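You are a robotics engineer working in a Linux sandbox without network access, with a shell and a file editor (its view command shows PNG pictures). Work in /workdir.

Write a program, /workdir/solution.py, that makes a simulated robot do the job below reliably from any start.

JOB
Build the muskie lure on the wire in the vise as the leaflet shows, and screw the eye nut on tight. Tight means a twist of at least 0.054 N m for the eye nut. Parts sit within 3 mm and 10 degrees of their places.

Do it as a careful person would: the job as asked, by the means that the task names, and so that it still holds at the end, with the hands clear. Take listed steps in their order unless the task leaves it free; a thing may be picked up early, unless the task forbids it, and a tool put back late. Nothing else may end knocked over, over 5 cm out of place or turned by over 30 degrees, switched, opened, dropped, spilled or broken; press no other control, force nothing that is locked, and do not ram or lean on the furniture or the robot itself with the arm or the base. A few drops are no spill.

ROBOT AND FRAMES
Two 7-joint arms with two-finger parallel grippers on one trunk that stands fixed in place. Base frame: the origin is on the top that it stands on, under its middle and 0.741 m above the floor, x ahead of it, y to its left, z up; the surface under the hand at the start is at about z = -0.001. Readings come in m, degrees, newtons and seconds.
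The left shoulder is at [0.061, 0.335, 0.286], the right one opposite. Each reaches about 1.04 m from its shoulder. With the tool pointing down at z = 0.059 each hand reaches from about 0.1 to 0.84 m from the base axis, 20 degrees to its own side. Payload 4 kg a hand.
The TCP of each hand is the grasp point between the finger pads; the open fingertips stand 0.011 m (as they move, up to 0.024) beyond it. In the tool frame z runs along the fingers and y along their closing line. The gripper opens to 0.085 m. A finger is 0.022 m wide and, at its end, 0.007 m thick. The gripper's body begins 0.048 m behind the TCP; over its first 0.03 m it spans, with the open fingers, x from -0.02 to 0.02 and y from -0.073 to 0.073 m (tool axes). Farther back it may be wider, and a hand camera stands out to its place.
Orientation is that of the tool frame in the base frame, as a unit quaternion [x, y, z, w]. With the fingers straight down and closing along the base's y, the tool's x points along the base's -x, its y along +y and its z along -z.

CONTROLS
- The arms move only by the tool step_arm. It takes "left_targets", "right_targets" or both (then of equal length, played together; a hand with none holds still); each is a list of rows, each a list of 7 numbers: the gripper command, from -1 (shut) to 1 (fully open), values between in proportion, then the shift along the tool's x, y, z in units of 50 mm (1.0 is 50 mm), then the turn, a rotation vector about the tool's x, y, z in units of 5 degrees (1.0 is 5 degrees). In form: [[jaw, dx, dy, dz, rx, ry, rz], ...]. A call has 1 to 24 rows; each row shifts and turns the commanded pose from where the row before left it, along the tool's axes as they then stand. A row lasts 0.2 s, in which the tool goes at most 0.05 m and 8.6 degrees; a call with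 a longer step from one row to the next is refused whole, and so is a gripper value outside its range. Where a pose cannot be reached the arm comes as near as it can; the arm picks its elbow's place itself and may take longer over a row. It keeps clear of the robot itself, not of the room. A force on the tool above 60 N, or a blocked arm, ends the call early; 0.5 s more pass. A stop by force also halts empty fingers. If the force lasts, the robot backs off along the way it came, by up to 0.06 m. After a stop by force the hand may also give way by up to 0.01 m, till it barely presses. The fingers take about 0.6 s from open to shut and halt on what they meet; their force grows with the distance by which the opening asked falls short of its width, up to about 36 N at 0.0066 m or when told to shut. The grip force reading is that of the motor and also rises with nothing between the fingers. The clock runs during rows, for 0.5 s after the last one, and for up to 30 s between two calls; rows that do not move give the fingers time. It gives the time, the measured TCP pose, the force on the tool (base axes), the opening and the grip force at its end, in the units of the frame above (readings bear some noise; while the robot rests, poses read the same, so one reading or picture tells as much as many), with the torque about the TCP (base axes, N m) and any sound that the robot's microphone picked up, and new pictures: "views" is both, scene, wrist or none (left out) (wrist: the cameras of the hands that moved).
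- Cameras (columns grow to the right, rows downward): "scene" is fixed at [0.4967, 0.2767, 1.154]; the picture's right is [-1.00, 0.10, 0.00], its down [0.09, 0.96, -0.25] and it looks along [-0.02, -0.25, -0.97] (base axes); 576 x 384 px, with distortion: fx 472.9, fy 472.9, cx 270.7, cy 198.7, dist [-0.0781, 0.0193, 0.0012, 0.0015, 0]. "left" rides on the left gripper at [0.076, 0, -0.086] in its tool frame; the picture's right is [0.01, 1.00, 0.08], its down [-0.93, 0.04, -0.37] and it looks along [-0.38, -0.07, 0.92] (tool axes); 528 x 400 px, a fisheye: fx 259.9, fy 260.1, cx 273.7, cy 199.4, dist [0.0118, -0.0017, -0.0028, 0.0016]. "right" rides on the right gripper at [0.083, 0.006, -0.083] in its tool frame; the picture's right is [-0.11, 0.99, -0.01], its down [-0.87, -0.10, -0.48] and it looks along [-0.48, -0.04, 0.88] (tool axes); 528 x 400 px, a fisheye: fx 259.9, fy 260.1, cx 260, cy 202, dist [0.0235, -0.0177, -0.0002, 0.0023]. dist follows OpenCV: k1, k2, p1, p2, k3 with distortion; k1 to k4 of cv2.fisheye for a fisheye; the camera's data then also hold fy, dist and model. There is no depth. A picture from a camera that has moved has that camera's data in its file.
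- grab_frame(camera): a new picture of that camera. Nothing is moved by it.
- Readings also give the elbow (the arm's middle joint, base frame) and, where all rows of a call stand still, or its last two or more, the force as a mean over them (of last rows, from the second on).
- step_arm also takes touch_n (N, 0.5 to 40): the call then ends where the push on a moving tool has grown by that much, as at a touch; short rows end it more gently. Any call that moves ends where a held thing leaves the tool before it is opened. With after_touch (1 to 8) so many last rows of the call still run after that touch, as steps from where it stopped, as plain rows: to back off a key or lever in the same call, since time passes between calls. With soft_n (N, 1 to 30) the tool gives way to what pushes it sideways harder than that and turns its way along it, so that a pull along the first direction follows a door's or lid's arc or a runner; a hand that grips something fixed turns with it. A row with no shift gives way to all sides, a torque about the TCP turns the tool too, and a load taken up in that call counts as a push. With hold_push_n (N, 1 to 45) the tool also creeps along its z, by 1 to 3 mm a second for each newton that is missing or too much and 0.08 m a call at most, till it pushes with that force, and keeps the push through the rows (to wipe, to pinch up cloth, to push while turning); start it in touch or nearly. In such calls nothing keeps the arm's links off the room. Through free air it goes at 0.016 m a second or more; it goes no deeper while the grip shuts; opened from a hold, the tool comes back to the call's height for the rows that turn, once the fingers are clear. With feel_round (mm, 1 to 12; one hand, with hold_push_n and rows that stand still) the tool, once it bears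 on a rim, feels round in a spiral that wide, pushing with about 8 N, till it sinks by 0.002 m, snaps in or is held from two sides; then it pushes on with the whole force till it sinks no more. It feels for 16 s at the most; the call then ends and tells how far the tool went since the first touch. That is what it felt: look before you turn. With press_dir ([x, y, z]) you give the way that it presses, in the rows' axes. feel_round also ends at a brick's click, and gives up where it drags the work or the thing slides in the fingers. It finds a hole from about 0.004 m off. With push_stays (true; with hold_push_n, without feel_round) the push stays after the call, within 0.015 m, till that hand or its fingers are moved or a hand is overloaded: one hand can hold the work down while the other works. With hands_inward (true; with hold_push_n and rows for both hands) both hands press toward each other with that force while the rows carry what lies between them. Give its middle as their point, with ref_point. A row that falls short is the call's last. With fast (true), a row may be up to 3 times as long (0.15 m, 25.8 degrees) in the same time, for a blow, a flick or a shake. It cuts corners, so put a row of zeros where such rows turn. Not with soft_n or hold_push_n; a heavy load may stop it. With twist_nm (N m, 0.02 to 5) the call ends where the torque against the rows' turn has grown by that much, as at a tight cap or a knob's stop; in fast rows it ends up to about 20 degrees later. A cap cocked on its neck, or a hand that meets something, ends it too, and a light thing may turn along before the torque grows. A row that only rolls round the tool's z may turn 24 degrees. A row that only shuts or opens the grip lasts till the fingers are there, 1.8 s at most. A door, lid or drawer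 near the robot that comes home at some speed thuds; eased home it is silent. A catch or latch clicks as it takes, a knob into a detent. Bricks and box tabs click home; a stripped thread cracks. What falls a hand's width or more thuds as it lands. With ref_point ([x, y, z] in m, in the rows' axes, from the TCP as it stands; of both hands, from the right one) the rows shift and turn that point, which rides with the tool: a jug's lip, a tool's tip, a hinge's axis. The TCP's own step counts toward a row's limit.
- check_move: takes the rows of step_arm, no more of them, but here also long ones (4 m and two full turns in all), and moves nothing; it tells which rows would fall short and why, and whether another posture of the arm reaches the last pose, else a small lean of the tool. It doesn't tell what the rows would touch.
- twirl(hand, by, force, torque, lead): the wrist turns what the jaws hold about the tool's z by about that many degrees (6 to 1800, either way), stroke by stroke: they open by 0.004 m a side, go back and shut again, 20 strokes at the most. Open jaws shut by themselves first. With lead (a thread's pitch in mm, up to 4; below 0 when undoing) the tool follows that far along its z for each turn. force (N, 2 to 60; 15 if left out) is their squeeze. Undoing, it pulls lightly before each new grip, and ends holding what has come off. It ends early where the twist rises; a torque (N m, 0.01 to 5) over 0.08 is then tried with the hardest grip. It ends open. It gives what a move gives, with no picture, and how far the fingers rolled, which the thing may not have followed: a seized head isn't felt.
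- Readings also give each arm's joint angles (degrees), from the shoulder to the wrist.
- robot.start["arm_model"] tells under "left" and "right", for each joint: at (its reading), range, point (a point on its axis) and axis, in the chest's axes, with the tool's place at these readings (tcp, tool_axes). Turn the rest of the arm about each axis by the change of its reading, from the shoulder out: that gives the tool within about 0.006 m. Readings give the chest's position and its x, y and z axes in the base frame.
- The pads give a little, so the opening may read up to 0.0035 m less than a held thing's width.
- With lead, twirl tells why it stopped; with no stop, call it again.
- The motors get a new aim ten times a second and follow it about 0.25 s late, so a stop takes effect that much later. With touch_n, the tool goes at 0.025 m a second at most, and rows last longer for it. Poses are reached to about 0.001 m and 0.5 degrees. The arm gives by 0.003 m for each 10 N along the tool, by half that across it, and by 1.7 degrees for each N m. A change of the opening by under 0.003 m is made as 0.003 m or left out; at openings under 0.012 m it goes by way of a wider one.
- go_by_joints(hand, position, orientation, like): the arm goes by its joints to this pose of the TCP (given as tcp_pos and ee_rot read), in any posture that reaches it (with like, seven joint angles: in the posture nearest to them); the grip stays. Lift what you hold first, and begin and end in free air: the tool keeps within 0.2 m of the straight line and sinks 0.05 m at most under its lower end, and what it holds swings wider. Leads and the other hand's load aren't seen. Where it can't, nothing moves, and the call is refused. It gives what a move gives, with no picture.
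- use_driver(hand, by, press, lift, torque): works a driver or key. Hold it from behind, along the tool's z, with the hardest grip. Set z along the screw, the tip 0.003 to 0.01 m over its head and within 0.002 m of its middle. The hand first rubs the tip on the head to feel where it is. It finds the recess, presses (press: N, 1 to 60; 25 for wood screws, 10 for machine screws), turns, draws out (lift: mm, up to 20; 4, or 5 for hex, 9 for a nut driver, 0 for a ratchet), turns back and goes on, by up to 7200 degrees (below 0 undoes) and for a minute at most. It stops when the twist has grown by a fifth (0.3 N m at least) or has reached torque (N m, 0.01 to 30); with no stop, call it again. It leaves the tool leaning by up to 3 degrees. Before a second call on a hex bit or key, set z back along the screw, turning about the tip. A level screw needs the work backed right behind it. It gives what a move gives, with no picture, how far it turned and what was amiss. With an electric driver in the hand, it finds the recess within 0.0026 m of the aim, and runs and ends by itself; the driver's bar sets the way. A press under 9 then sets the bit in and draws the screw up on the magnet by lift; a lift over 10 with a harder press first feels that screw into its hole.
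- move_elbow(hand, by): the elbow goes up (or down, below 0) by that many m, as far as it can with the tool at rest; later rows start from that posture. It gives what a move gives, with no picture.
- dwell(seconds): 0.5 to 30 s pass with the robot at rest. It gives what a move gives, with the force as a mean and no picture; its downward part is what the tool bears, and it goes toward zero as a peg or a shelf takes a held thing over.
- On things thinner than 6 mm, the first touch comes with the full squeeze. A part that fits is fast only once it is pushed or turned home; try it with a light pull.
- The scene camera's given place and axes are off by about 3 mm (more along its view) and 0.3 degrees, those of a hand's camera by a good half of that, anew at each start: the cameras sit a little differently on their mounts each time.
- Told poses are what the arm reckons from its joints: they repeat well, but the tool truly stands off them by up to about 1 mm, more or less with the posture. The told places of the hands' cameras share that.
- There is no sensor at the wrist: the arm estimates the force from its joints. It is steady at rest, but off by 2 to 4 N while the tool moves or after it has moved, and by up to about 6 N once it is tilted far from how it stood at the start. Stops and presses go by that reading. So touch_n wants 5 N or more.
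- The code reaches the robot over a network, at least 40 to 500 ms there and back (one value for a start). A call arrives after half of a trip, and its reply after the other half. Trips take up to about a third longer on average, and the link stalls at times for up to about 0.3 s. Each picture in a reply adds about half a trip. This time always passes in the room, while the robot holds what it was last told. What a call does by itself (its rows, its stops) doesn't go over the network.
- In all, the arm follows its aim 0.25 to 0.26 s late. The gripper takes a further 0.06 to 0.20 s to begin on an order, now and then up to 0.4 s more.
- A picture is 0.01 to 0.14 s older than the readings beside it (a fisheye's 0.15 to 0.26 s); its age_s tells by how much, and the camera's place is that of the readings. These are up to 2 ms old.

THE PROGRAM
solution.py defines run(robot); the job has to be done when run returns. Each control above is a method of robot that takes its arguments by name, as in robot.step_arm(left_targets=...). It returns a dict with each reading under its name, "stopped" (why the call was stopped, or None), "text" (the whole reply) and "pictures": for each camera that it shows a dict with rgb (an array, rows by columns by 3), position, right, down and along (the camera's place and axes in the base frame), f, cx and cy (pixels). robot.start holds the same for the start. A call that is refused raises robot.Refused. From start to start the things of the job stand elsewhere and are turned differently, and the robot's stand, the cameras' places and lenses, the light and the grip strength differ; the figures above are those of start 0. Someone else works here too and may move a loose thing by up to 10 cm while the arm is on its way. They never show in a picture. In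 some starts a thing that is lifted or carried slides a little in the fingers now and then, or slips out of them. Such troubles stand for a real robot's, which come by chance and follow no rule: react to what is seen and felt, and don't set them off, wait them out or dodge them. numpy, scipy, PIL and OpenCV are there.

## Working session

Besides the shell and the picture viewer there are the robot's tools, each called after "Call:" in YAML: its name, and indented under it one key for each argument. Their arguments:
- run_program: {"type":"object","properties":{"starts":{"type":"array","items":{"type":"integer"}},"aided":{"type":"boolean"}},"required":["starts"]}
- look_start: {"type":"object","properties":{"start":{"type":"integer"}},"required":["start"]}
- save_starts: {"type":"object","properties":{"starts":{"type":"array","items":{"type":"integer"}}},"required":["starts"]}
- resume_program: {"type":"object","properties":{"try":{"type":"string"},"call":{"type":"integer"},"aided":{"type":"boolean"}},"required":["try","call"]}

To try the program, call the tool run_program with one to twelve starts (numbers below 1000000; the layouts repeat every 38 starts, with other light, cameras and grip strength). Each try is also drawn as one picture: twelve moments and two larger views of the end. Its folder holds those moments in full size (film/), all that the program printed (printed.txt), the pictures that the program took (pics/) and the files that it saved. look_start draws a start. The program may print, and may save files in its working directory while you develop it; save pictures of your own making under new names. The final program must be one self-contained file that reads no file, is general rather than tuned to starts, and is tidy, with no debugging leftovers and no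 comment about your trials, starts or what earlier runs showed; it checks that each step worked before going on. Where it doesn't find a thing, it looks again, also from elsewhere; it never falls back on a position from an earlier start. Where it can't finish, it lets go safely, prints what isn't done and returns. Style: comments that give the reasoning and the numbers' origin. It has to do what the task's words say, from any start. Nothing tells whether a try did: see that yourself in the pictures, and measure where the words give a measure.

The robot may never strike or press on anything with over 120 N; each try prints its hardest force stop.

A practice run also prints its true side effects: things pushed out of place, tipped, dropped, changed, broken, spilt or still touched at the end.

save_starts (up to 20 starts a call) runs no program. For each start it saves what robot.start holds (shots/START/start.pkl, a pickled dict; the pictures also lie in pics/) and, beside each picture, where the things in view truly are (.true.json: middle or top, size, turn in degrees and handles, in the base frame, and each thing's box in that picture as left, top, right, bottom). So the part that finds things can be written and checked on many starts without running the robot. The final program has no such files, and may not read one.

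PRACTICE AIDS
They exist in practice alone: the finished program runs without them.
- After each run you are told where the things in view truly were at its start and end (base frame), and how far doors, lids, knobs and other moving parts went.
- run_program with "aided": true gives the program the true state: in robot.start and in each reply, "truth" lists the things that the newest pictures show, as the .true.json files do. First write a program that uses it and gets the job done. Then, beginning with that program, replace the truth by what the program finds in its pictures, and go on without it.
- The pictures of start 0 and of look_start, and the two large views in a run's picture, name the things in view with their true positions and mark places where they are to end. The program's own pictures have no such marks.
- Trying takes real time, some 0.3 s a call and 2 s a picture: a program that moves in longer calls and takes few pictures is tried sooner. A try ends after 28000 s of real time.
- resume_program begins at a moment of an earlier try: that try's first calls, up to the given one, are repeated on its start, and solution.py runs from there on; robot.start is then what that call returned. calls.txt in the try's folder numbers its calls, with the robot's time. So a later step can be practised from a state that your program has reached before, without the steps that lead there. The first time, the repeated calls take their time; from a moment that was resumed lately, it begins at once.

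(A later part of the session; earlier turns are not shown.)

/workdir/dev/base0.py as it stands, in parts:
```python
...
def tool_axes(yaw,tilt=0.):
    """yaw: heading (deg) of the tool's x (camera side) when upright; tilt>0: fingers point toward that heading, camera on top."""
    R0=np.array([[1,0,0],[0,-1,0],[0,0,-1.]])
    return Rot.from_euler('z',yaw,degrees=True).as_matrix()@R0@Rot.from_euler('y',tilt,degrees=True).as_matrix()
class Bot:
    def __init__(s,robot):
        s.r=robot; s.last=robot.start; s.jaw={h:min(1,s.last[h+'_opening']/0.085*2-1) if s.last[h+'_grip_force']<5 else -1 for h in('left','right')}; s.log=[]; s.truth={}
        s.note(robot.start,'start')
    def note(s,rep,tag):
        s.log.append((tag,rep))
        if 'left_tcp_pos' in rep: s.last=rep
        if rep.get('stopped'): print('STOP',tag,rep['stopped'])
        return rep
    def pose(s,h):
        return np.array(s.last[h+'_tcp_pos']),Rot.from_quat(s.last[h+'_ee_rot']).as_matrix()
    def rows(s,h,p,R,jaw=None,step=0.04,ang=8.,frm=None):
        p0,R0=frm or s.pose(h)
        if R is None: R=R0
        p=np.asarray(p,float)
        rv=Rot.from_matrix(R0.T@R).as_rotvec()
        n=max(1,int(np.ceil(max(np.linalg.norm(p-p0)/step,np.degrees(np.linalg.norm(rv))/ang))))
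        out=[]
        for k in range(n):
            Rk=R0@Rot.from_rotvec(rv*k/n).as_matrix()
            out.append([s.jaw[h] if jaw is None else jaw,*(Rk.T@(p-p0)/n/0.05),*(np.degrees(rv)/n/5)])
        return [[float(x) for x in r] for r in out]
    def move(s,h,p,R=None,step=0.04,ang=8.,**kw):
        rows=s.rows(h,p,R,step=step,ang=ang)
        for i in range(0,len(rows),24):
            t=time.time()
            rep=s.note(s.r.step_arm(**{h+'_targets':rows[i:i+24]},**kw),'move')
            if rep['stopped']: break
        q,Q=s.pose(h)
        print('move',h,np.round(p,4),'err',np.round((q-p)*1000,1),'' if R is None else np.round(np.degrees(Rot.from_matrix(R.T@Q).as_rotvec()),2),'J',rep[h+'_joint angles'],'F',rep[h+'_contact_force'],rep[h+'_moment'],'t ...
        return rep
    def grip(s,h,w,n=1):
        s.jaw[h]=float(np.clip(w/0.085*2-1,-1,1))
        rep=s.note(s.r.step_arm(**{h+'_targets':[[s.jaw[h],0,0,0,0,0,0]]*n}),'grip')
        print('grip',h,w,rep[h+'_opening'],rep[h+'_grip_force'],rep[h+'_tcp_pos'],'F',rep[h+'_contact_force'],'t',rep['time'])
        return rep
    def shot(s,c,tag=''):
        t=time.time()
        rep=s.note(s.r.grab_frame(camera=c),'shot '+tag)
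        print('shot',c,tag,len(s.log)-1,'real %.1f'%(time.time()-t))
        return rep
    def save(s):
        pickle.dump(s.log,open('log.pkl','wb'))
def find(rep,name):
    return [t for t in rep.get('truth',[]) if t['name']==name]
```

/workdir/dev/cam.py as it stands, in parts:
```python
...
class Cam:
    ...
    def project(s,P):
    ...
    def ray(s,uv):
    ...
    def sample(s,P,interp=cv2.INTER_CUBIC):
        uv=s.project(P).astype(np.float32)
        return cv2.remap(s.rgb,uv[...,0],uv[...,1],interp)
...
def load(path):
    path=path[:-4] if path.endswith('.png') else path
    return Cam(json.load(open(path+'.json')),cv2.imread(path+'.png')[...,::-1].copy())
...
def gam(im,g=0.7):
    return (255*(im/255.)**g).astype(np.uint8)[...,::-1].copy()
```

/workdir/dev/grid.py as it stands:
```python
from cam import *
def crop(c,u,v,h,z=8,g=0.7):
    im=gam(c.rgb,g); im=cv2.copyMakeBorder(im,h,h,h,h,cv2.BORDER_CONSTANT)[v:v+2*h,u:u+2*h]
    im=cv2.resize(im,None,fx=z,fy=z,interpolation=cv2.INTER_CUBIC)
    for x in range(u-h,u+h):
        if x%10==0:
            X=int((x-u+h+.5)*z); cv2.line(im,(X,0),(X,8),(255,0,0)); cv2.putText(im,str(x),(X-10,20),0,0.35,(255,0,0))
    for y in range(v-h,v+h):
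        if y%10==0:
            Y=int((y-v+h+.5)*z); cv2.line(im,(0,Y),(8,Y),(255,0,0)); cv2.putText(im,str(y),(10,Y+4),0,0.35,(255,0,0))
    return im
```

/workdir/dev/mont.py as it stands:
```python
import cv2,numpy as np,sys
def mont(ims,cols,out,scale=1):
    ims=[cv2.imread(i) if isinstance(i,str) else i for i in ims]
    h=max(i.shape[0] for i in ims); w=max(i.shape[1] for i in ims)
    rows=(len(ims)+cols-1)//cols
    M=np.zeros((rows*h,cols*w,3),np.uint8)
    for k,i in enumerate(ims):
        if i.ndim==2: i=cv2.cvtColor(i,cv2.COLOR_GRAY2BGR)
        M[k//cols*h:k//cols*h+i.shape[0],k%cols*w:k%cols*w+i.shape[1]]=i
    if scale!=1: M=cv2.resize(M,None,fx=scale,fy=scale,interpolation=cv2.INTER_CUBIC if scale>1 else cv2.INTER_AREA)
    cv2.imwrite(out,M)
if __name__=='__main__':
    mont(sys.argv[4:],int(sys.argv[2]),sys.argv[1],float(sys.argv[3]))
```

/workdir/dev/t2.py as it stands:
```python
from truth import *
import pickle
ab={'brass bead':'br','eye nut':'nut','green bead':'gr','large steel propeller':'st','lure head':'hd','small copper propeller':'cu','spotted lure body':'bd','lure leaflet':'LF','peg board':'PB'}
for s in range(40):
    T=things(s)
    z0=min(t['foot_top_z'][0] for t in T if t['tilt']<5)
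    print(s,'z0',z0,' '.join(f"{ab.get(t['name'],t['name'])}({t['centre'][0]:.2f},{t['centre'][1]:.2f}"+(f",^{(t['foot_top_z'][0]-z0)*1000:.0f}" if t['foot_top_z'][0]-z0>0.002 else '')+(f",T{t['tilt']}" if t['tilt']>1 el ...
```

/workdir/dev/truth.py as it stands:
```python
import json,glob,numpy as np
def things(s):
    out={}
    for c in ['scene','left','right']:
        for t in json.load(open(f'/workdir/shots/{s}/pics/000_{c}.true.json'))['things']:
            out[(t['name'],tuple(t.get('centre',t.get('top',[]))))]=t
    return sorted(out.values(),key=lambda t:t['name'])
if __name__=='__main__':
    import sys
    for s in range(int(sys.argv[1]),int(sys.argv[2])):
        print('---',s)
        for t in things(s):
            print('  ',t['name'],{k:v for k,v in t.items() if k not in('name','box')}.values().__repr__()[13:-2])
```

View /workdir/view/a.png

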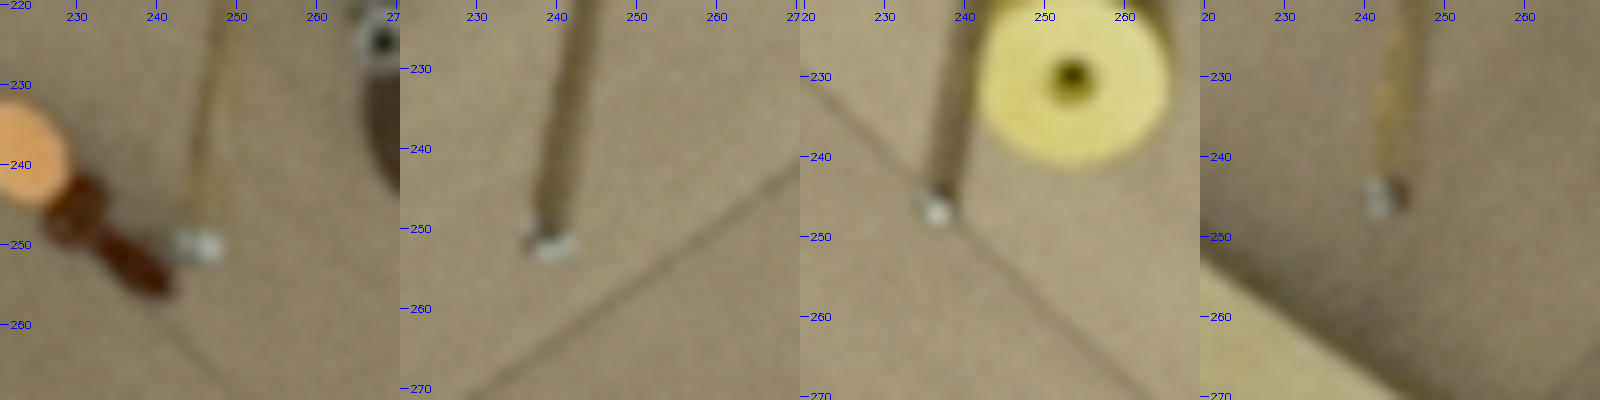

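View /workdir/view/b.png

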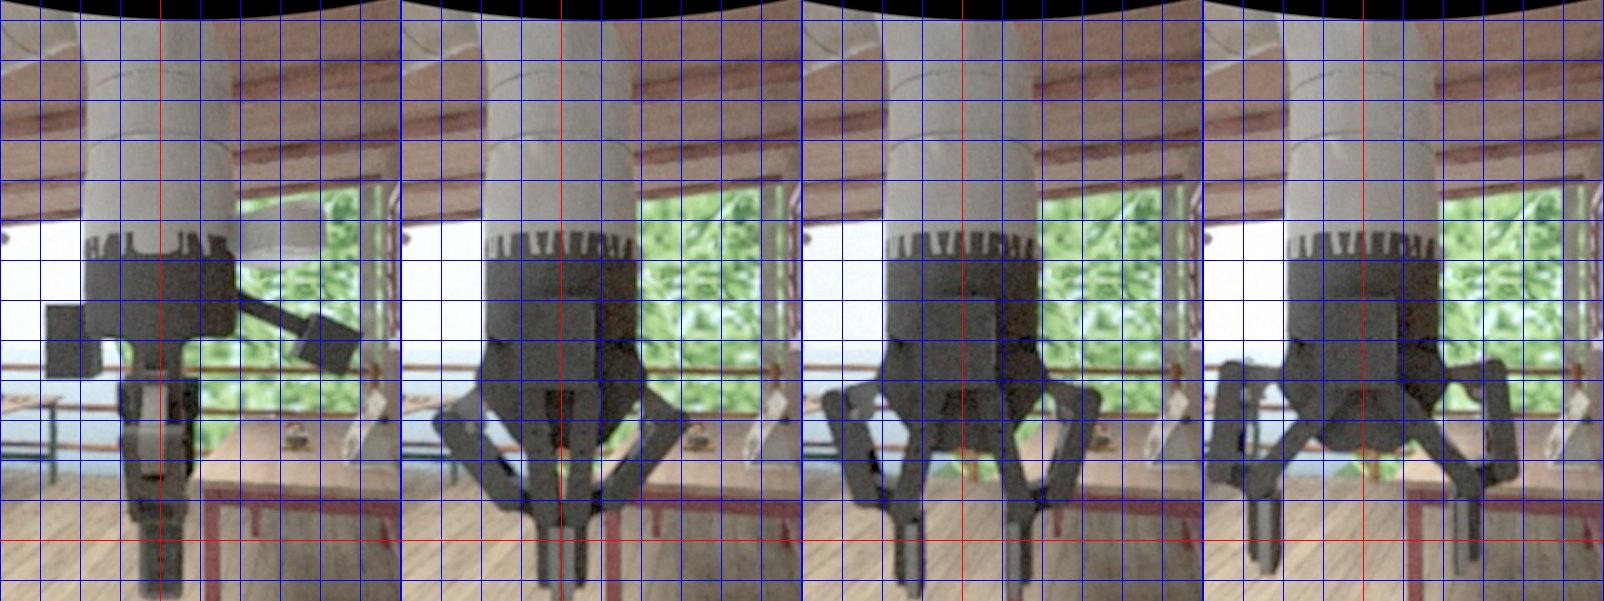

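```bash
cd /workdir/dev; cat > t3.py <<'E'
from grid import *; from mont import mont
from base0 import *
from scipy.optimize import least_squares
d='../runs/004_start9/pics/'
L=lambda n:load(d+n)
cs=[L(n) for n in ['007_left','012_left','017_left','022_left']]
uv=np.array([(245,250), (239.3,251), (236.5,246.3), (242.7,245)])
def f(x): return np.concatenate([c.project(np.r_[x[:2],0.2085]-c.R[0]*x[2]-c.R[1]*x[3])-u for c,u in zip(cs,uv)])
r=least_squares(f,[0.295,0.106,0,0]);print(r.x,r.fun.round(2))
E
python3 t3.py
cd /workdir; python3 - <<'E'
s=open('dev/base0.py').read()
s=s.replace("s.log=[]; s.truth={}","s.log=[]; s.cmd={h:s.pose(h) for h in('left','right')}")
s=s.replace("p0,R0=frm or s.pose(h)","p0,R0=frm or s.cmd[h]")
s=s.replace("""        q,Q=s.pose(h)
""","""        q,Q=s.pose(h)
        s.cmd[h]=(q,Q) if rep['stopped'] or np.linalg.norm(q-p)>0.008 else (np.array(p,float),s.cmd[h][1] if R is None else R)
""")
s=s.replace("""        if rep.get('stopped')""","""        ex={k:v for k,v in rep.items() if not k.startswith(('left_','right_','chest')) and k not in('stopped','text','time','pictures','truth','arm_model','taken')}
        if ex: print('   EXTRA',ex)
        if rep.get('stopped')""")
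s+='''
def show(rep,*names):
    for t in rep.get('truth',[]):
        if any(n in t['name'] for n in names): print('   TRUE',t['name'],t['centre'],t['yaw'],t['tilt'],t['foot_top_z'],{k:v for k,v in t.items() if k not in('name','centre','yaw','tilt','foot_top_z','size','box')})
'''
open('dev/base0.py','w').write(s)
E
cat > dev/e3.py <<'E'
def run(robot):
    b=Bot(robot)
    try:
        h='left'
        b.move('right',[0.33,-0.2,0.50],tool_axes(90,0))
        b.move('right',[0.40,-0.10,0.33],tool_axes(110,50))
        W=np.array([0.2961,0.1084,0.210])
        b.move(h,[0.3,0.2,0.36],tool_axes(-150))
        def thread(name,P,zb,yaw,tilt,depth,off=(0,0),wopen=0.04,yaw2=None):
            # P: grasp point (x,y,z) ; zb: bottom z
            R=tool_axes(yaw,tilt); g=0.018
            P=np.array(P)
            T=P-R[:,2]*g
            low=T[2]+R[2,2]*0.024-abs(R[2,0])*0.011
            if low<zb+0.001: T[2]+=zb+0.001-low
            b.move(h,[T[0],T[1],0.30],R); b.grip(h,wopen)
            b.move(h,T+[0,0,0.05],R); show(b.shot(h,'pre'),name)
            b.move(h,T,R,step=0.01)
            b.grip(h,0,2); b.shot(h,'grip')
            b.move(h,T+[0,0,0.30],R); show(b.shot(h,'held'),name)
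            loc=R.T@(np.array([P[0],P[1],zb])-T)
            R2=tool_axes(yaw if yaw2 is None else yaw2,tilt)
            A=W+[off[0],off[1],0]-R2@loc
            b.move(h,A+[0,0,0.05],R2)
            b.move(h,A+[0,0,0.006],R2,step=0.02); show(b.shot(h,'over'),name); b.shot('right','over')
            r=b.move(h,A+[0,0,-0.015],R2,step=0.002,touch_n=8); show(b.shot(h,'on'),name)
            if r['stopped']: return False
            r=b.move(h,A+[0,0,-depth],R2,step=0.005,touch_n=10); show(b.shot(h,'on'),name); b.shot('right','on')
            b.grip(h,wopen,3); show(b.shot('right','let go'),name)
            b.move(h,A+[0,0,0.05],R2)
            return True
        thread('brass',[0.156,0.162,0.003],-0.003,-60,0,0.05)
        thread('copper',[0.419,0.147,0.003],-0.003,-103,0,0.05,off=(0.0015,0),yaw2=-110)
        thread('steel',[0.353,0.170,0.003],-0.003,-130,25,0.10,yaw2=-110)
        thread('head',[0.375,0.401,0.022],0.011,-40,25,0.10,wopen=0.05,yaw2=-60)
    finally:
        b.save()
E
cat dev/base0.py dev/e3.py > solution.py
```

```text
[ 0.29515133  0.10836814  0.00298519 -0.00136054] [-0.03 -0.16 -0.18  0.43  0.41 -0.21 -0.2  -0.05]
```

```bash
cd /workdir; sed -i 's/0.2961,0.1084,0.210/0.29515,0.10837,0.210/' dev/e3.py; cat dev/base0.py dev/e3.py > solution.py
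```

```text
(no output)
```

Call:
run_program:
  starts: [9]
  aided: true

```text
start 9: the program ran to its end; ended at 103 s after 81 calls; force stops 0; side effects: none; picture: runs/005_start9/film.png
truly, at the start (base frame, m): green bead middle [0.379, -0.12, 0.018], turned 14.0 degrees; small copper propeller middle [0.419, 0.147, 0.003], turned -103.0 degrees; brass bead middle [0.156, 0.162, 0.003], turned 47.0 degrees; spotted lure body middle [0.244, 0.067, 0.033], turned 135.0 degrees; brass bead middle [0.266, -0.087, 0.017], turned -162.0 degrees; lure head middle [0.375, 0.401, 0.027], turned -64.0 degrees; large steel propeller middle [0.353, 0.17, 0.003], turned -130.0 degrees; eye nut middle [0.398, 0.077, 0.002], turned -159.0 degrees; lure leaflet middle [0.538, -0.208, 0.128], turned -103.0 degrees; peg board middle [0.308, -0.126, 0.018], turned -104.0 degrees; peg board middle [0.336, 0.345, 0.008], turned -57.0 degrees
truly, at the end (base frame, m): green bead middle [0.379, -0.12, 0.018], turned 14.0 degrees; small copper propeller middle [0.296, 0.109, 0.046], turned -121.0 degrees; brass bead middle [0.156, 0.162, 0.003], turned 47.0 degrees; spotted lure body middle [0.244, 0.067, 0.033], turned 135.0 degrees; brass bead middle [0.266, -0.087, 0.017], turned -162.0 degrees; lure head middle [0.295, 0.108, 0.08], turned -88.0 degrees; large steel propeller middle [0.295, 0.109, 0.058], turned -110.0 degrees; eye nut middle [0.398, 0.077, 0.002], turned -159.0 degrees; lure leaflet middle [0.538, -0.208, 0.128], turned -103.0 degrees; peg board middle [0.308, -0.126, 0.018], turned -104.0 degrees; peg board middle [0.336, 0.345, 0.008], turned -57.0 degrees
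] [-0.03  0.1  -0.24] J [-82.1, 62.9, -70.3, 139.6, 94.1, 32.8, -17.8] F [0.7, -2.8, 1.3] [0.2, 0.39, 0.0] t 82.7 real 1.4
   EXTRA {"left joints allow a turn about the tool's z of": [270.0, -160.0]}
grip left 0 0.0305 43.9 [0.3687, 0.4055, 0.038] F [0.3, -2.5, 0.7] t 84.2
shot left grip 67 real 1.2
   EXTRA {"left joints allow a turn about the tool's z of": [200.0, -260.0]}
move left [0.3692 0.4059 0.3384] err [-0.6  1.2 -0.2] [-0.03  0.1  -0.24] J [-99.1, 49.1, -122.2, 109.9, 34.6, 74.5, 13.0] F [-0.2, -2.0, 0.7] [0.07, -0.04, 0.04] t 87.0 real 2.7
shot left held 69 real 1.2
   TRUE lure head [0.374, 0.402, 0.327] -64.0 0 [0.312, 0.342] {}
   EXTRA {"left joints allow a turn about the tool's z of": [250.0, -220.0]}
move left [0.2913 0.115  0.2874] err [-0.   0.6  0.2] [-0.03 -0.06  0.11] J [-74.2, 23.7, -126.0, 125.6, 21.0, 45.1, -1.8] F [0.6, -1.1, 0.9] [0.06, 0.14, -0.02] t 89.5 real 2.9
   EXTRA {"left joints allow a turn about the tool's z of": [250.0, -220.0]}
move left [0.2913 0.115  0.2434] err [0.1 0.7 0.7] [-0.05  0.11  0.  ] J [-69.6, 20.6, -117.1, 132.0, 21.4, 34.4, -0.2] F [-0.3, -3.2, 2.6] [0.38, -0.05, 0.11] t 90.8 real 1.6
shot left over 72 real 1.1
   TRUE lure head [0.295, 0.109, 0.232] -84.0 0 [0.217, 0.248] {}
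shot right over 73 real 1.2
   EXTRA {"left joints allow a turn about the tool's z of": [250.0, -220.0]}
move left [0.2913 0.115  0.2224] err [-0.2  0.7  0.9] [-0.07  0.1   0.1 ] J [-66.0, 18.1, -110.8, 134.8, 19.9, 28.7, 2.4] F [0.8, -2.8, 1.6] [0.39, 0.05, -0.02] t 94.2 real 3.7
shot left on 75 real 1.0
   TRUE lure head [0.295, 0.109, 0.212] -84.0 0 [0.197, 0.227] {}
   EXTRA {"left joints allow a turn about the tool's z of": [240.0, -220.0]}
move left [0.2913 0.115  0.1374] err [-0.3  0.9  0.9] [-0.07  0.1   0.1 ] J [-17.4, 15.7, -56.7, 145.2, 45.9, 4.1, -20.7] F [0.7, -2.6, 2.7] [0.22, 0.24, -0.02] t 98.7 real 4.8
shot left on 77 real 1.2
   TRUE lure head [0.295, 0.109, 0.127] -84.0 0 [0.112, 0.142] {}
shot right on 78 real 1.2
   EXTRA {"left joints allow a turn about the tool's z of": [240.0, -220.0]}
grip left 0.05 0.0496 0.0 [0.2912, 0.1159, 0.1384] F [1.0, -2.4, 2.6] t 100.8
shot right let go 80 real 1.1
   TRUE lure head [0.295, 0.108, 0.08] -88.0 0 [0.064, 0.095] {}
   EXTRA {"left joints allow a turn about the tool's z of": [250.0, -220.0]}
move left [0.2913 0.115  0.2874] err [-0.3  1.2  1.1] [-0.07  0.1   0.1 ] J [-66.0, 28.3, -124.4, 125.6, 29.5, 48.1, -12.1] F [0.6, -0.3, 2.1] [0.0, 0.3, -0.16] t 103.1 real 1.5
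```

```bash
cd /workdir; d=$(ls -d runs/* | tail -1); echo $d; grep -v ^shot $d/printed.txt | sed 's/ J \[[^]]*\]//; s/ real .*//' | cut -c1-250 ; ls $d/pics | grep png | tr '\n' ' '
```

```text
runs/005_start9
   EXTRA {"right joints allow a turn about the tool's z of": [240.0, -110.0]}
move right [ 0.33 -0.2   0.5 ] err [-1.1 -0.2  0.4] [-0.24  0.08  0.16] F [-0.2, 1.7, -0.9] [-0.34, -0.25, -0.21] t 3.0
   EXTRA {"right joints allow a turn about the tool's z of": [320.0, -50.0]}
move right [ 0.4  -0.1   0.33] err [-0.5 -0.1 -0.1] [-0.11 -0.09 -0.08] F [2.3, -1.6, -1.1] [-0.08, 0.13, 0.0] t 5.1
   EXTRA {"left joints allow a turn about the tool's z of": [50.0, -300.0]}
move left [0.3  0.2  0.36] err [ 0.2 -0.1 -0.1] [-0.16 -0.28 -0.13] F [-0.6, -1.7, 0.0] [0.2, -0.02, 0.11] t 6.5
   EXTRA {"left joints allow a turn about the tool's z of": [180.0, -250.0]}
move left [0.156 0.162 0.3  ] err [-0.3  0.2 -0.5] [ 0.1  -0.06 -0.16] F [0.5, -2.3, 1.1] [0.37, 0.1, -0.07] t 9.6
   EXTRA {"left joints allow a turn about the tool's z of": [180.0, -250.0]}
grip left 0.04 0.04 0.0 [0.1558, 0.162, 0.2999] F [0.2, -2.5, 0.9] t 10.9
   EXTRA {'left hand out of reach, approached as far as the arm can': 'row 5 (row 5: joint 4 at its end (1 is at the shoulder); short by 0.004 m and 0.0 degrees)', "left joints allow a turn about the tool's z of": [290.0, -160.0]}
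move left [0.156 0.162 0.072] err [ 0.5  0.2 41.4] [ 0.1  -0.06 -0.16] F [-0.7, -1.3, 0.1] [0.08, -0.06, 0.03] t 13.4
   TRUE brass bead [0.156, 0.162, 0.003] 47.0 0 [-0.003, 0.008] {}
   TRUE brass bead [0.266, -0.087, 0.017] -162.0 0 [0.011, 0.022] {}
   EXTRA {'left hand out of reach, approached as far as the arm can': 'row 1 (row 1: joint 4 at its end (1 is at the shoulder); short by 0.006 m and 0.0 degrees)', "left joints allow a turn about the tool's z of": [280.0, -160.0]}
move left [0.156 0.162 0.022] err [ 0.9 -0.8 88.4] [0.06 0.1  0.26] F [0.3, -2.3, -0.5] [0.2, 0.06, -0.03] t 14.6
   EXTRA {"left joints allow a turn about the tool's z of": [280.0, -160.0]}
grip left 0 0.0 35.5 [0.1568, 0.1612, 0.1103] F [0.3, -2.2, -0.5] t 16.1
   EXTRA {"left joints allow a turn about the tool's z of": [270.0, -180.0]}
move left [0.156 0.162 0.322] err [0.  0.5 0.2] [-0.31 -0.08 -0.1 ] F [-0.1, -1.7, -0.4] [0.19, -0.04, -0.08] t 18.8
   TRUE brass bead [0.156, 0.162, 0.003] 47.0 0 [-0.003, 0.008] {}
   TRUE brass bead [0.266, -0.087, 0.017] -162.0 0 [0.011, 0.022] {}
   EXTRA {"left joints allow a turn about the tool's z of": [230.0, -180.0]}
move left [0.2952 0.1084 0.285 ] err [ 0.1  0.4 -0.6] [-0.07 -0.36 -0.1 ] F [-0.3, -2.4, 0.8] [0.2, 0.0, 0.11] t 20.6
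   EXTRA {"left joints allow a turn about the tool's z of": [240.0, -180.0]}
move left [0.2952 0.1084 0.241 ] err [-0.2  1.  -0.7] [-0.02 -0.26 -0.1 ] F [-0.2, -2.6, 1.8] [0.23, 0.03, -0.08] t 21.9
   TRUE brass bead [0.156, 0.162, 0.003] 47.0 0 [-0.003, 0.008] {}
   TRUE brass bead [0.266, -0.087, 0.017] -162.0 0 [0.011, 0.022] {}
   EXTRA {"left joints allow a turn about the tool's z of": [240.0, -180.0], 'stopped in row 6 (left hand)': "the force on the tool changed by as much as was asked; the commanded pose now lies on the row's line, as far along as the tool got"}
STOP move stopped in row 6 (left hand): the force on the tool changed by as much as was asked; the commanded pose now lies on the row's line, as far along as the tool got
move left [0.2952 0.1084 0.22  ] err [ 0.3  0.2 14.5] [ 0.04 -0.16 -0.1 ] F [0.1, -1.7, 1.7] [0.0, 0.11, -0.09] t 24.3
   TRUE brass bead [0.156, 0.162, 0.003] 47.0 0 [-0.003, 0.008] {}
   TRUE brass bead [0.266, -0.087, 0.017] -162.0 0 [0.011, 0.022] {}
   EXTRA {"left joints allow a turn about the tool's z of": [160.0, -240.0]}
move left [0.419 0.147 0.3  ] err [ 0.4  0.7 -0.3] [-0.23  0.11 -0.09] F [-0.2, -1.2, 1.0] [0.11, -0.02, -0.13] t 26.6
   EXTRA {"left joints allow a turn about the tool's z of": [160.0, -240.0]}
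grip left 0.04 0.04 0.1 [0.4188, 0.1478, 0.2996] F [0.1, -1.4, 1.0] t 27.9
   EXTRA {"left joints allow a turn about the tool's z of": [170.0, -310.0]}
move left [0.419 0.147 0.072] err [-0.7 -0.6 -0.2] [-0.23  0.11 -0.09] F [0.0, -2.2, 1.5] [0.11, 0.02, -0.02] t 29.9
   TRUE small copper propeller [0.419, 0.147, 0.003] -103.0 0 [-0.003, 0.009] {}
   EXTRA {"left joints allow a turn about the tool's z of": [170.0, -310.0]}
move left [0.419 0.147 0.022] err [-0.9  0.1 -0.4] [-0.23  0.11 -0.09] F [-0.3, -1.7, 1.2] [-0.02, 0.01, -0.03] t 32.0
   EXTRA {"left joints allow a turn about the tool's z of": [170.0, -310.0]}
grip left 0 0.0123 43.9 [0.4179, 0.1472, 0.0217] F [-0.3, -1.8, 1.4] t 33.5
   EXTRA {"left joints allow a turn about the tool's z of": [160.0, -240.0]}
move left [0.419 0.147 0.322] err [-0.9  0.7  0. ] [-0.23  0.11 -0.09] F [0.9, -1.8, 0.2] [0.11, 0.2, -0.07] t 36.0
   TRUE small copper propeller [0.418, 0.148, 0.304] -103.0 0 [0.298, 0.31] {}
   EXTRA {"left joints allow a turn about the tool's z of": [180.0, -240.0]}
move left [0.2967 0.1084 0.285 ] err [-0.7  0.3 -0.5] [ 0.28  0.2  -0.05] F [0.3, -1.6, -0.9] [0.15, 0.15, -0.19] t 37.9
   EXTRA {"left joints allow a turn about the tool's z of": [190.0, -240.0]}
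move left [0.2967 0.1084 0.241 ] err [-0.8  0.7 -0.9] [ 0.    0.   -0.05] F [0.8, -3.3, 2.5] [0.16, 0.19, -0.06] t 39.1
   TRUE small copper propeller [0.296, 0.109, 0.222] -110.0 0 [0.216, 0.228] {}
   EXTRA {"left joints allow a turn about the tool's z of": [190.0, -240.0]}
move left [0.2967 0.1084 0.22  ] err [-0.7 -0.1  0. ] [ 0.16 -0.03 -0.05] F [0.3, -3.0, 1.1] [0.24, 0.26, 0.12] t 42.6
   TRUE small copper propeller [0.296, 0.109, 0.201] -110.0 0 [0.195, 0.208] {}
   EXTRA {"left joints allow a turn about the tool's z of": [190.0, -240.0]}
move left [0.2967 0.1084 0.185 ] err [-1.   0.1 -0.1] [ 0.16 -0.03 -0.05] F [1.7, -2.2, 0.2] [0.24, 0.17, -0.02] t 44.9
   TRUE small copper propeller [0.296, 0.109, 0.166] -110.0 0 [0.16, 0.172] {}
   EXTRA {"left joints allow a turn about the tool's z of": [190.0, -240.0], 'heard': 'thud'}
grip left 0.04 0.0403 0.1 [0.2957, 0.1084, 0.1849] F [1.7, -2.1, 0.4] t 46.9
   TRUE small copper propeller [0.296, 0.109, 0.046] -121.0 0 [0.04, 0.052] {}
   EXTRA {"left joints allow a turn about the tool's z of": [180.0, -240.0]}
move left [0.2967 0.1084 0.285 ] err [-0.4  0.1  0. ] [ 0.19  0.13 -0.05] F [0.1, -1.8, -1.3] [0.28, -0.07, -0.22] t 48.5
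   EXTRA {"left joints allow a turn about the tool's z of": [140.0, -300.0]}
move left [0.3579 0.1758 0.3   ] err [-0.2  0.9 -0.3] [-0.13  0.44 -0.01] F [1.9, -3.3, -0.2] [0.35, -0.03, -0.27] t 49.9
   EXTRA {"left joints allow a turn about the tool's z of": [140.0, -300.0]}
grip left 0.04 0.0403 0.1 [0.3576, 0.1763, 0.2996] F [1.5, -2.6, 0.0] t 50.8
   EXTRA {"left joints allow a turn about the tool's z of": [140.0, -360.0]}
move left [0.3579 0.1758 0.0744] err [-0.4 -0.5 -0.7] [0.02 0.39 0.03] F [0.1, -2.4, 1.5] [0.06, -0.18, -0.26] t 52.7
   TRUE large steel propeller [0.353, 0.17, 0.003] -130.0 0 [-0.003, 0.009] {}
   EXTRA {"left joints allow a turn about the tool's z of": [130.0, -360.0]}
move left [0.3579 0.1758 0.0244] err [-1.  -0.6 -1. ] [0.02 0.39 0.03] F [0.2, -2.0, 0.9] [0.16, -0.24, 0.03] t 54.9
   EXTRA {"left joints allow a turn about the tool's z of": [130.0, -360.0]}
grip left 0 0.0123 43.9 [0.357, 0.1753, 0.0235] F [0.3, -2.1, 1.0] t 56.4
   EXTRA {"left joints allow a turn about the tool's z of": [140.0, -290.0]}
move left [0.3579 0.1758 0.3244] err [-0.9  0.6 -0.5] [0.05 0.26 0.08] F [-0.3, -3.7, 0.9] [0.32, -0.19, -0.23] t 59.0
   TRUE large steel propeller [0.353, 0.171, 0.303] -130.0 0 [0.297, 0.309] {}
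   EXTRA {"left joints allow a turn about the tool's z of": [190.0, -270.0]}
move left [0.2978 0.1155 0.2874] err [-0.3  1.3 -0.4] [0.1  0.19 0.13] F [0.4, -1.5, 0.8] [0.07, -0.21, -0.14] t 60.7
   EXTRA {"left joints allow a turn about the tool's z of": [190.0, -280.0]}
move left [0.2978 0.1155 0.2434] err [-0.7 -0.  -0.5] [0.1  0.19 0.13] F [1.2, -2.0, 0.8] [0.22, 0.01, -0.26] t 62.0
   TRUE large steel propeller [0.295, 0.11, 0.222] -110.0 0 [0.216, 0.228] {}
   EXTRA {"left joints allow a turn about the tool's z of": [190.0, -280.0]}
move left [0.2978 0.1155 0.2224] err [-0.4  0.1 -0.2] [0.1  0.19 0.13] F [2.2, -2.7, 1.5] [0.13, 0.04, -0.2] t 65.4
   TRUE large steel propeller [0.295, 0.109, 0.202] -110.0 0 [0.196, 0.208] {}
   EXTRA {"left joints allow a turn about the tool's z of": [180.0, -300.0]}
move left [0.2978 0.1155 0.1374] err [-0.8 -0.  -0. ] [0.1  0.19 0.13] F [0.6, -1.5, 0.8] [0.14, 0.01, -0.13] t 69.7
   TRUE large steel propeller [0.295, 0.109, 0.117] -110.0 0 [0.111, 0.123] {}
   EXTRA {"left joints allow a turn about the tool's z of": [180.0, -300.0]}
grip left 0.04 0.0403 0.0 [0.2973, 0.1156, 0.1377] F [0.6, -1.5, 0.9] t 72.0
   TRUE large steel propeller [0.295, 0.109, 0.058] -110.0 0 [0.052, 0.064] {}
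   EXTRA {"left joints allow a turn about the tool's z of": [190.0, -270.0]}
move left [0.2978 0.1155 0.2874] err [-1.   0.5  0.5] [0.26 0.16 0.17] F [0.7, -2.8, -0.4] [0.12, -0.27, -0.1] t 73.7
   EXTRA {"left joints allow a turn about the tool's z of": [200.0, -260.0]}
move left [0.3692 0.4059 0.3   ] err [0.1 0.3 0. ] [-0.39 -0.03  0.05] F [0.4, -1.8, 0.4] [0.19, 0.03, 0.03] t 76.9
   EXTRA {"left joints allow a turn about the tool's z of": [200.0, -260.0]}
grip left 0.05 0.0504 0.1 [0.3688, 0.4073, 0.3] F [0.8, -2.9, 1.1] t 78.7
   EXTRA {"left joints allow a turn about the tool's z of": [190.0, -310.0]}
move left [0.3692 0.4059 0.0884] err [-0.7  0.3 -0.4] [-0.26  0.17 -0.18] F [-0.3, -1.4, 2.4] [0.03, 0.17, 0.1] t 80.6
   TRUE lure head [0.375, 0.401, 0.027] -64.0 0 [0.011, 0.042] {}
   EXTRA {"left joints allow a turn about the tool's z of": [270.0, -160.0]}
move left [0.3692 0.4059 0.0384] err [-0.9 -0.7 -0.6] [-0.03  0.1  -0.24] F [0.7, -2.8, 1.3] [0.2, 0.39, 0.0] t 82.7
   EXTRA {"left joints allow a turn about the tool's z of": [270.0, -160.0]}
grip left 0 0.0305 43.9 [0.3687, 0.4055, 0.038] F [0.3, -2.5, 0.7] t 84.2
   EXTRA {"left joints allow a turn about the tool's z of": [200.0, -260.0]}
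move left [0.3692 0.4059 0.3384] err [-0.6  1.2 -0.2] [-0.03  0.1  -0.24] F [-0.2, -2.0, 0.7] [0.07, -0.04, 0.04] t 87.0
   TRUE lure head [0.374, 0.402, 0.327] -64.0 0 [0.312, 0.342] {}
   EXTRA {"left joints allow a turn about the tool's z of": [250.0, -220.0]}
move left [0.2913 0.115  0.2874] err [-0.   0.6  0.2] [-0.03 -0.06  0.11] F [0.6, -1.1, 0.9] [0.06, 0.14, -0.02] t 89.5
   EXTRA {"left joints allow a turn about the tool's z of": [250.0, -220.0]}
move left [0.2913 0.115  0.2434] err [0.1 0.7 0.7] [-0.05  0.11  0.  ] F [-0.3, -3.2, 2.6] [0.38, -0.05, 0.11] t 90.8
   TRUE lure head [0.295, 0.109, 0.232] -84.0 0 [0.217, 0.248] {}
   EXTRA {"left joints allow a turn about the tool's z of": [250.0, -220.0]}
move left [0.2913 0.115  0.2224] err [-0.2  0.7  0.9] [-0.07  0.1   0.1 ] F [0.8, -2.8, 1.6] [0.39, 0.05, -0.02] t 94.2
   TRUE lure head [0.295, 0.109, 0.212] -84.0 0 [0.197, 0.227] {}
   EXTRA {"left joints allow a turn about the tool's z of": [240.0, -220.0]}
move left [0.2913 0.115  0.1374] err [-0.3  0.9  0.9] [-0.07  0.1   0.1 ] F [0.7, -2.6, 2.7] [0.22, 0.24, -0.02] t 98.7
   TRUE lure head [0.295, 0.109, 0.127] -84.0 0 [0.112, 0.142] {}
   EXTRA {"left joints allow a turn about the tool's z of": [240.0, -220.0]}
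grip left 0.05 0.0496 0.0 [0.2912, 0.1159, 0.1384] F [1.0, -2.4, 2.6] t 100.8
   TRUE lure head [0.295, 0.108, 0.08] -88.0 0 [0.064, 0.095] {}
   EXTRA {"left joints allow a turn about the tool's z of": [250.0, -220.0]}
move left [0.2913 0.115  0.2874] err [-0.3  1.2  1.1] [-0.07  0.1   0.1 ] F [0.6, -0.3, 2.1] [0.0, 0.3, -0.16] t 103.1
000_left.png 000_right.png 000_scene.png 009_left.png 013_left.png 015_left.png 019_left.png 020_right.png 022_left.png 027_left.png 031_left.png 033_left.png 037_left.png 038_right.png 040_left.png 043_left.png 044_right.png 046_right.png 052_left.png 056_left.png 058_left.png 062_left.png 063_right.png 065_left.png 068_left.png 069_right.png 071_right.png 077_left.png 081_left.png 083_left.png 087_left.png 088_right.png 090_left.png 093_left.png 094_right.png 096_right.png 
```

```bash
cd /workdir
cat > dev/kin.py <<'E'
import numpy as np
SIGNS={'left':np.array([-1,1,1,1,1,1,1.]),'right':np.array([1,1,-1,1,-1,1,-1.])}
SH={'left':np.array([0.06,0.33,0.2859]),'right':np.array([0.06,-0.33,0.2859])}
LIM=np.array([[-175,175],[-126,126],[-175,175],[2,145],[-175,175],[-117,117],[-175,175.]])
L1,L2,L3,OA,OB=0.42076,0.31436,0.3096,0.01175,0.01275
def rz(a):
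    c,s=np.cos(a),np.sin(a);M=np.zeros(np.shape(a)+(3,3));M[...,0,0]=M[...,1,1]=c;M[...,1,0]=s;M[...,0,1]=-s;M[...,2,2]=1;return M
def ry(a):
    c,s=np.cos(a),np.sin(a);M=np.zeros(np.shape(a)+(3,3));M[...,0,0]=M[...,2,2]=c;M[...,0,2]=s;M[...,2,0]=-s;M[...,1,1]=1;return M
def fk(h,q):
    t=np.radians(q)*SIGNS[h]
    R=rz(t[...,0]); S=SH[h]-OA*R[...,1]
    R=R@ry(t[...,1])@rz(t[...,2]); E=S+L1*R[...,2]
    R=R@ry(t[...,3]); W=E-OB*R[...,1]+L2*R[...,2]
    R=R@rz(t[...,4])@ry(t[...,5])@rz(t[...,6]+np.pi)
    return W+L3*R[...,2],R,E,W
def ik(h,p,R,dl=np.array([0,6,-6,14,-14,25,-25,40,-40,60,-60.])):
    W=p-L3*R[:,2]-SH[h]
    t1=np.arctan2(W[1],W[0])+np.arcsin(min(1,(OA+OB)/np.hypot(*W[:2])))+np.radians(dl)
    v=W@rz(t1)+[0,OA,0]
    with np.errstate(invalid='ignore'):
        t2=np.arctan2(v[:,0],v[:,2])-np.arccos(((v*v).sum(1)+L1**2-L2**2-OB**2)/(2*L1*np.hypot(v[:,0],v[:,2])))
        u=np.einsum('ni,nij->nj',v,ry(t2))-[0,0,L1]
        t4=np.arccos(u[:,2]/L2)
    t3=np.arctan2(u[:,1],u[:,0])-np.arctan2(-OB,L2*np.sin(t4))
    M=(rz(t1)@ry(t2)@rz(t3)@ry(t4)).transpose(0,2,1)@R
    out=[]
    for s in(1,-1):
        t6=s*np.arccos(np.clip(M[:,2,2],-1,1));t5=np.arctan2(s*M[:,1,2],s*M[:,0,2]);t7=np.arctan2(s*M[:,2,1],-s*M[:,2,0])-np.pi
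        out.append(np.stack([t1,t2,t3,t4,t5,t6,t7],1))
    q=(np.degrees(np.concatenate(out))*SIGNS[h]+180)%360-180
    m=np.minimum(q-LIM[:,0],LIM[:,1]-q).min(1)
    sc=np.minimum(m,20)-0.1*np.abs(np.tile(dl,2))-0.02*np.abs(q[:,4]); ok=m>2
    return q[ok][np.argsort(-sc[ok])]
E
cd dev; python3 -c "
from kin import *; from base0 import *; from cam import *
E=[]
for run in ('003','004','005'):
  for tag,r in pickle.load(open(f'../runs/{run}_start9/log.pkl','rb')):
    if 'left_tcp_pos' in r:
      for h in('left','right'):
        p,R,e,w=fk(h,np.array(r[h+'_joint angles'])); E.append(np.r_[(p-r[h+'_tcp_pos'])*1000,np.degrees((Rot.from_quat(r[h+'_ee_rot']).inv()*Rot.from_matrix(R)).as_rotvec())])
E=np.array(E);print(E.mean(0).round(2),E.std(0).round(2),abs(E).max(0).round(2))
c=load('../runs/003_start9/pics/014_left')
for uv,z in (((241,240),0.002),((268,238),0.004)):
    d=c.ray(uv); print(c.p+d*(z-c.p[2])/d[2])
for h in('left','right'):
  for t in (30,45,55):
    print(h,t,ik(h,np.array([0.398,0.08,0.02]),tool_axes(-90,t))[:2].round())
  for y in range(-180,180,30): print(h,y,ik(h,np.array([0.295,0.108,0.24]),tool_axes(y,-58))[:1].round())
"; python3 -c "
from cam import *; from mont import mont
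ims=[]
for n in ('009','012','014'):
    c=load('../runs/003_start9/pics/%s_left'%n); g=np.linspace(-.025,.025,400)
    ims.append(gam(c.sample(np.array([0.398,0.077,0.003])+g[None,:,None]*np.array([1,0,0])+g[:,None,None]*np.array([0,-1,0]))))
mont(ims,3,'../view/a.png',0.6)"
```

```text
[ -0.57 -20.33   0.22   0.    -0.     0.03] [12.56  5.58  1.42  0.06  0.05  0.06] [23.81 25.83  7.56  0.16  0.17  0.19]
[0.39525299 0.08226602 0.002     ]
[0.39946734 0.06732138 0.004     ]
left 30 [[ 12.  43.   0. 125. -81.  30. 156.]
 [ 12.  43.   0. 125.  99. -30. -24.]]
left 45 [[  1.  51.   0. 127.  91. -45.  -3.]
 [  7.  51.   8. 127.  90. -51.  -4.]]
left 55 [[ -5.  58.   0. 126.  92. -55.   4.]
 [  1.  58.   8. 125.  91. -62.   4.]]
left -180 [[105.  14.  17. 143.  75.  57.  28.]]
left -150 [[ 85.  25.   0. 121.  53.  76.  31.]]
left -120 [[ 74.  35.   0. 101.  38.  92.  30.]]
left -90 [[ 87.  51.  46.  83.   7. 100.  49.]]
left -60 [[ 54.  48.  12.  74.   7. 115.  18.]]
left -30 []
left 0 [[ -4.  53. -48.  84.  -2. 102. -46.]]
left 30 [[  8.  36.   0.  99. -32.  96. -26.]]
left 60 [[ -5.  26.   0. 119. -45.  81. -28.]]
left 90 [[-16.  15.   0. 141. -63.  67. -25.]]
left 120 []
left 150 []
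right 30 [[  67.   68.   16.   54.    1.   85. -148.]
 [  61.   67.   -0.   54.   14.   86. -156.]]
right 45 [[  70.   84.   31.   28.   -7.  109. -145.]
 [  64.   82.    0.   27.   20.  111. -153.]]
right 55 []
right -180 [[ 97.  33.   0. 105.  63.  71.  44.]]
right -150 [[  93.   21.    0.  130.  -84.  -49. -145.]]
right -120 [[  64.   15.   -7.  141.  -18.  -35. -170.]]
right -90 [[ 42.  20.   0. 132.  69. -43. 149.]]
right -60 [[ 33.  31.   0. 109. -70.  64. -46.]]
right -30 [[ 36.  45.   0.  80. -51.  89. -49.]]
right 0 [[ 29.  64. -43.  47. -12. 109. -64.]]
right 30 []
right 60 []
right 90 []
right 120 [[ 97.  68.  49.  45.   5. 113.  62.]]
right 150 [[92. 47.  0. 77. 46. 95. 46.]]
```

View /workdir/view/a.png

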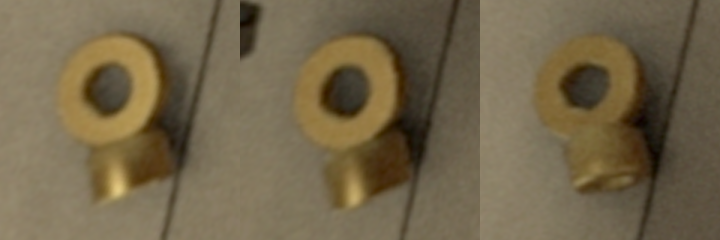

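```bash
cd /workdir/dev; python3 - <<'E'
s=open('kin.py').read()
s=s.replace("    t=np.radians(q)*SIGNS[h]\n","    t=np.radians(q)*SIGNS[h]; OA,OB=OFF[h]\n").replace("    W=p-L3*R[:,2]-SH[h]\n","    W=p-L3*R[:,2]-SH[h]; OA,OB=OFF[h]\n").replace("def rz(a)","OFF={'left':(-OA,OB),'right':(OA,-OB)}\ndef rz(a)")
open('kin.py','w').write(s)
s=open('base0.py').read()
s=s.replace("not k.startswith(('left_','right_','chest'))","not k.startswith(('left_','right_','chest','left joints','right joints','stopped in'))")
s=s.replace("    def grip(s,h","""    def go(s,h,p,R,like=None):
        t=time.time()
        if like is None:
            Q=ik(h,np.array(p),R); like=Q[0]
        rep=s.note(s.r.go_by_joints(hand=h,position=[float(x) for x in p],orientation=Rot.from_matrix(R).as_quat().tolist(),like=[float(x) for x in like]),'go')
        s.cmd[h]=(np.array(p,float),R); q,Q=s.pose(h)
        print('go',h,np.round(p,4),'err',np.round((q-p)*1000,1),'like',np.round(like),'got',rep[h+'_joint angles'],'t',rep['time'],'real %.1f'%(time.time()-t))
        return rep
    def grip(s,h""")
open('base0.py','w').write(s)
E
python3 -c "
from kin import *; from base0 import *; from cam import *
E=[]
for run in ('003','004','005'):
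  for tag,r in pickle.load(open(f'../runs/{run}_start9/log.pkl','rb')):
    if 'left_tcp_pos' in r:
      for h in('left','right'):
        p,R,e,w=fk(h,np.array(r[h+'_joint angles'])); E.append(np.r_[(p-r[h+'_tcp_pos'])*1000,np.degrees((Rot.from_quat(r[h+'_ee_rot']).inv()*Rot.from_matrix(R)).as_rotvec())])
E=np.array(E);print(E.mean(0).round(2),E.std(0).round(2),abs(E).max(0).round(2))
"
cat > e4.py <<'E'
def run(robot):
    b=Bot(robot)
    try:
        h='left'
        b.go('right',[0.42,-0.08,0.33],tool_axes(110,50))
        W=np.array([0.2954,0.1086,0.2105])
        hd=np.radians(111); H=np.array([np.cos(hd),np.sin(hd),0]); t=np.radians(13)
        a=H*np.cos(t)-np.array([0,0,np.sin(t)]); C=np.array([0.398,0.077,0.0025])
        ring=C+a*0.005; foot=C-a*0.016
        R=tool_axes(-69,45)
        T=ring-R[:,2]*0.019+R[:,0]*0.006
        low=T[2]+R[2,2]*0.024-abs(R[2,0])*0.011; T[2]+=-0.003+0.0005-low
        like=[q for q in ik(h,T+[0,0,0.25],R) if q[5]<0][0]
        b.go(h,T+[0,0,0.35],R,like)
        b.grip(h,0.04)
        b.move(h,T+[0,0,0.05],R); show(b.shot(h,'pre'),'nut')
        b.move(h,T,R,step=0.01); b.grip(h,0,2); show(b.shot(h,'grip'),'nut')
        b.move(h,T+[0,0,0.33],R); show(b.shot(h,'held'),'nut')
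        loc=R.T@(foot-T)
        R2=tool_axes(-150,-58)
        A=W-R2@loc
        b.go(h,A+[0,0,0.1],R2); show(b.shot(h,'held'),'nut')
        b.go('right',W+[0.0,-0.075,-0.02],tool_axes(90,75))
        b.move(h,A+[0,0,0.005],R2,step=0.02); r=b.shot(h,'over'); show(r,'nut'); b.shot('right','over')
        c=np.array(find(r,'eye nut')[0]['centre']); A[:2]+=W[:2]-c[:2]
        b.move(h,A+[0,0,0.003],R2,step=0.02); r=b.shot(h,'over'); show(r,'nut')
        b.move(h,A+[0,0,-0.015],R2,step=0.001,touch_n=6); show(b.shot(h,'on'),'nut'); b.shot('right','on')
        b.grip(h,0.04,3); show(b.shot(h,'on'),'nut'); b.shot('right','on')
        b.move(h,A+[0,0,0.1],R2); show(b.shot('right','on'),'nut')
    finally:
        b.save()
E
cd ..; cat dev/kin.py dev/base0.py dev/e4.py > solution.py; cat > dev/last.sh <<'E'
cd /workdir; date; d=$(ls -d runs/* | tail -1); echo $d; grep -v ^shot $d/printed.txt | sed 's/ J \[[^]]*\]//; s/ real .*//' | cut -c1-${1:-250} ; ls $d/pics | grep png | sed 's/.png//' | tr '\n' ' '
E
```

```text
[ 0.12 -0.04 -0.11  0.   -0.    0.03] [0.3  0.39 0.28 0.06 0.05 0.06] [0.84 0.96 0.69 0.16 0.17 0.19]
```

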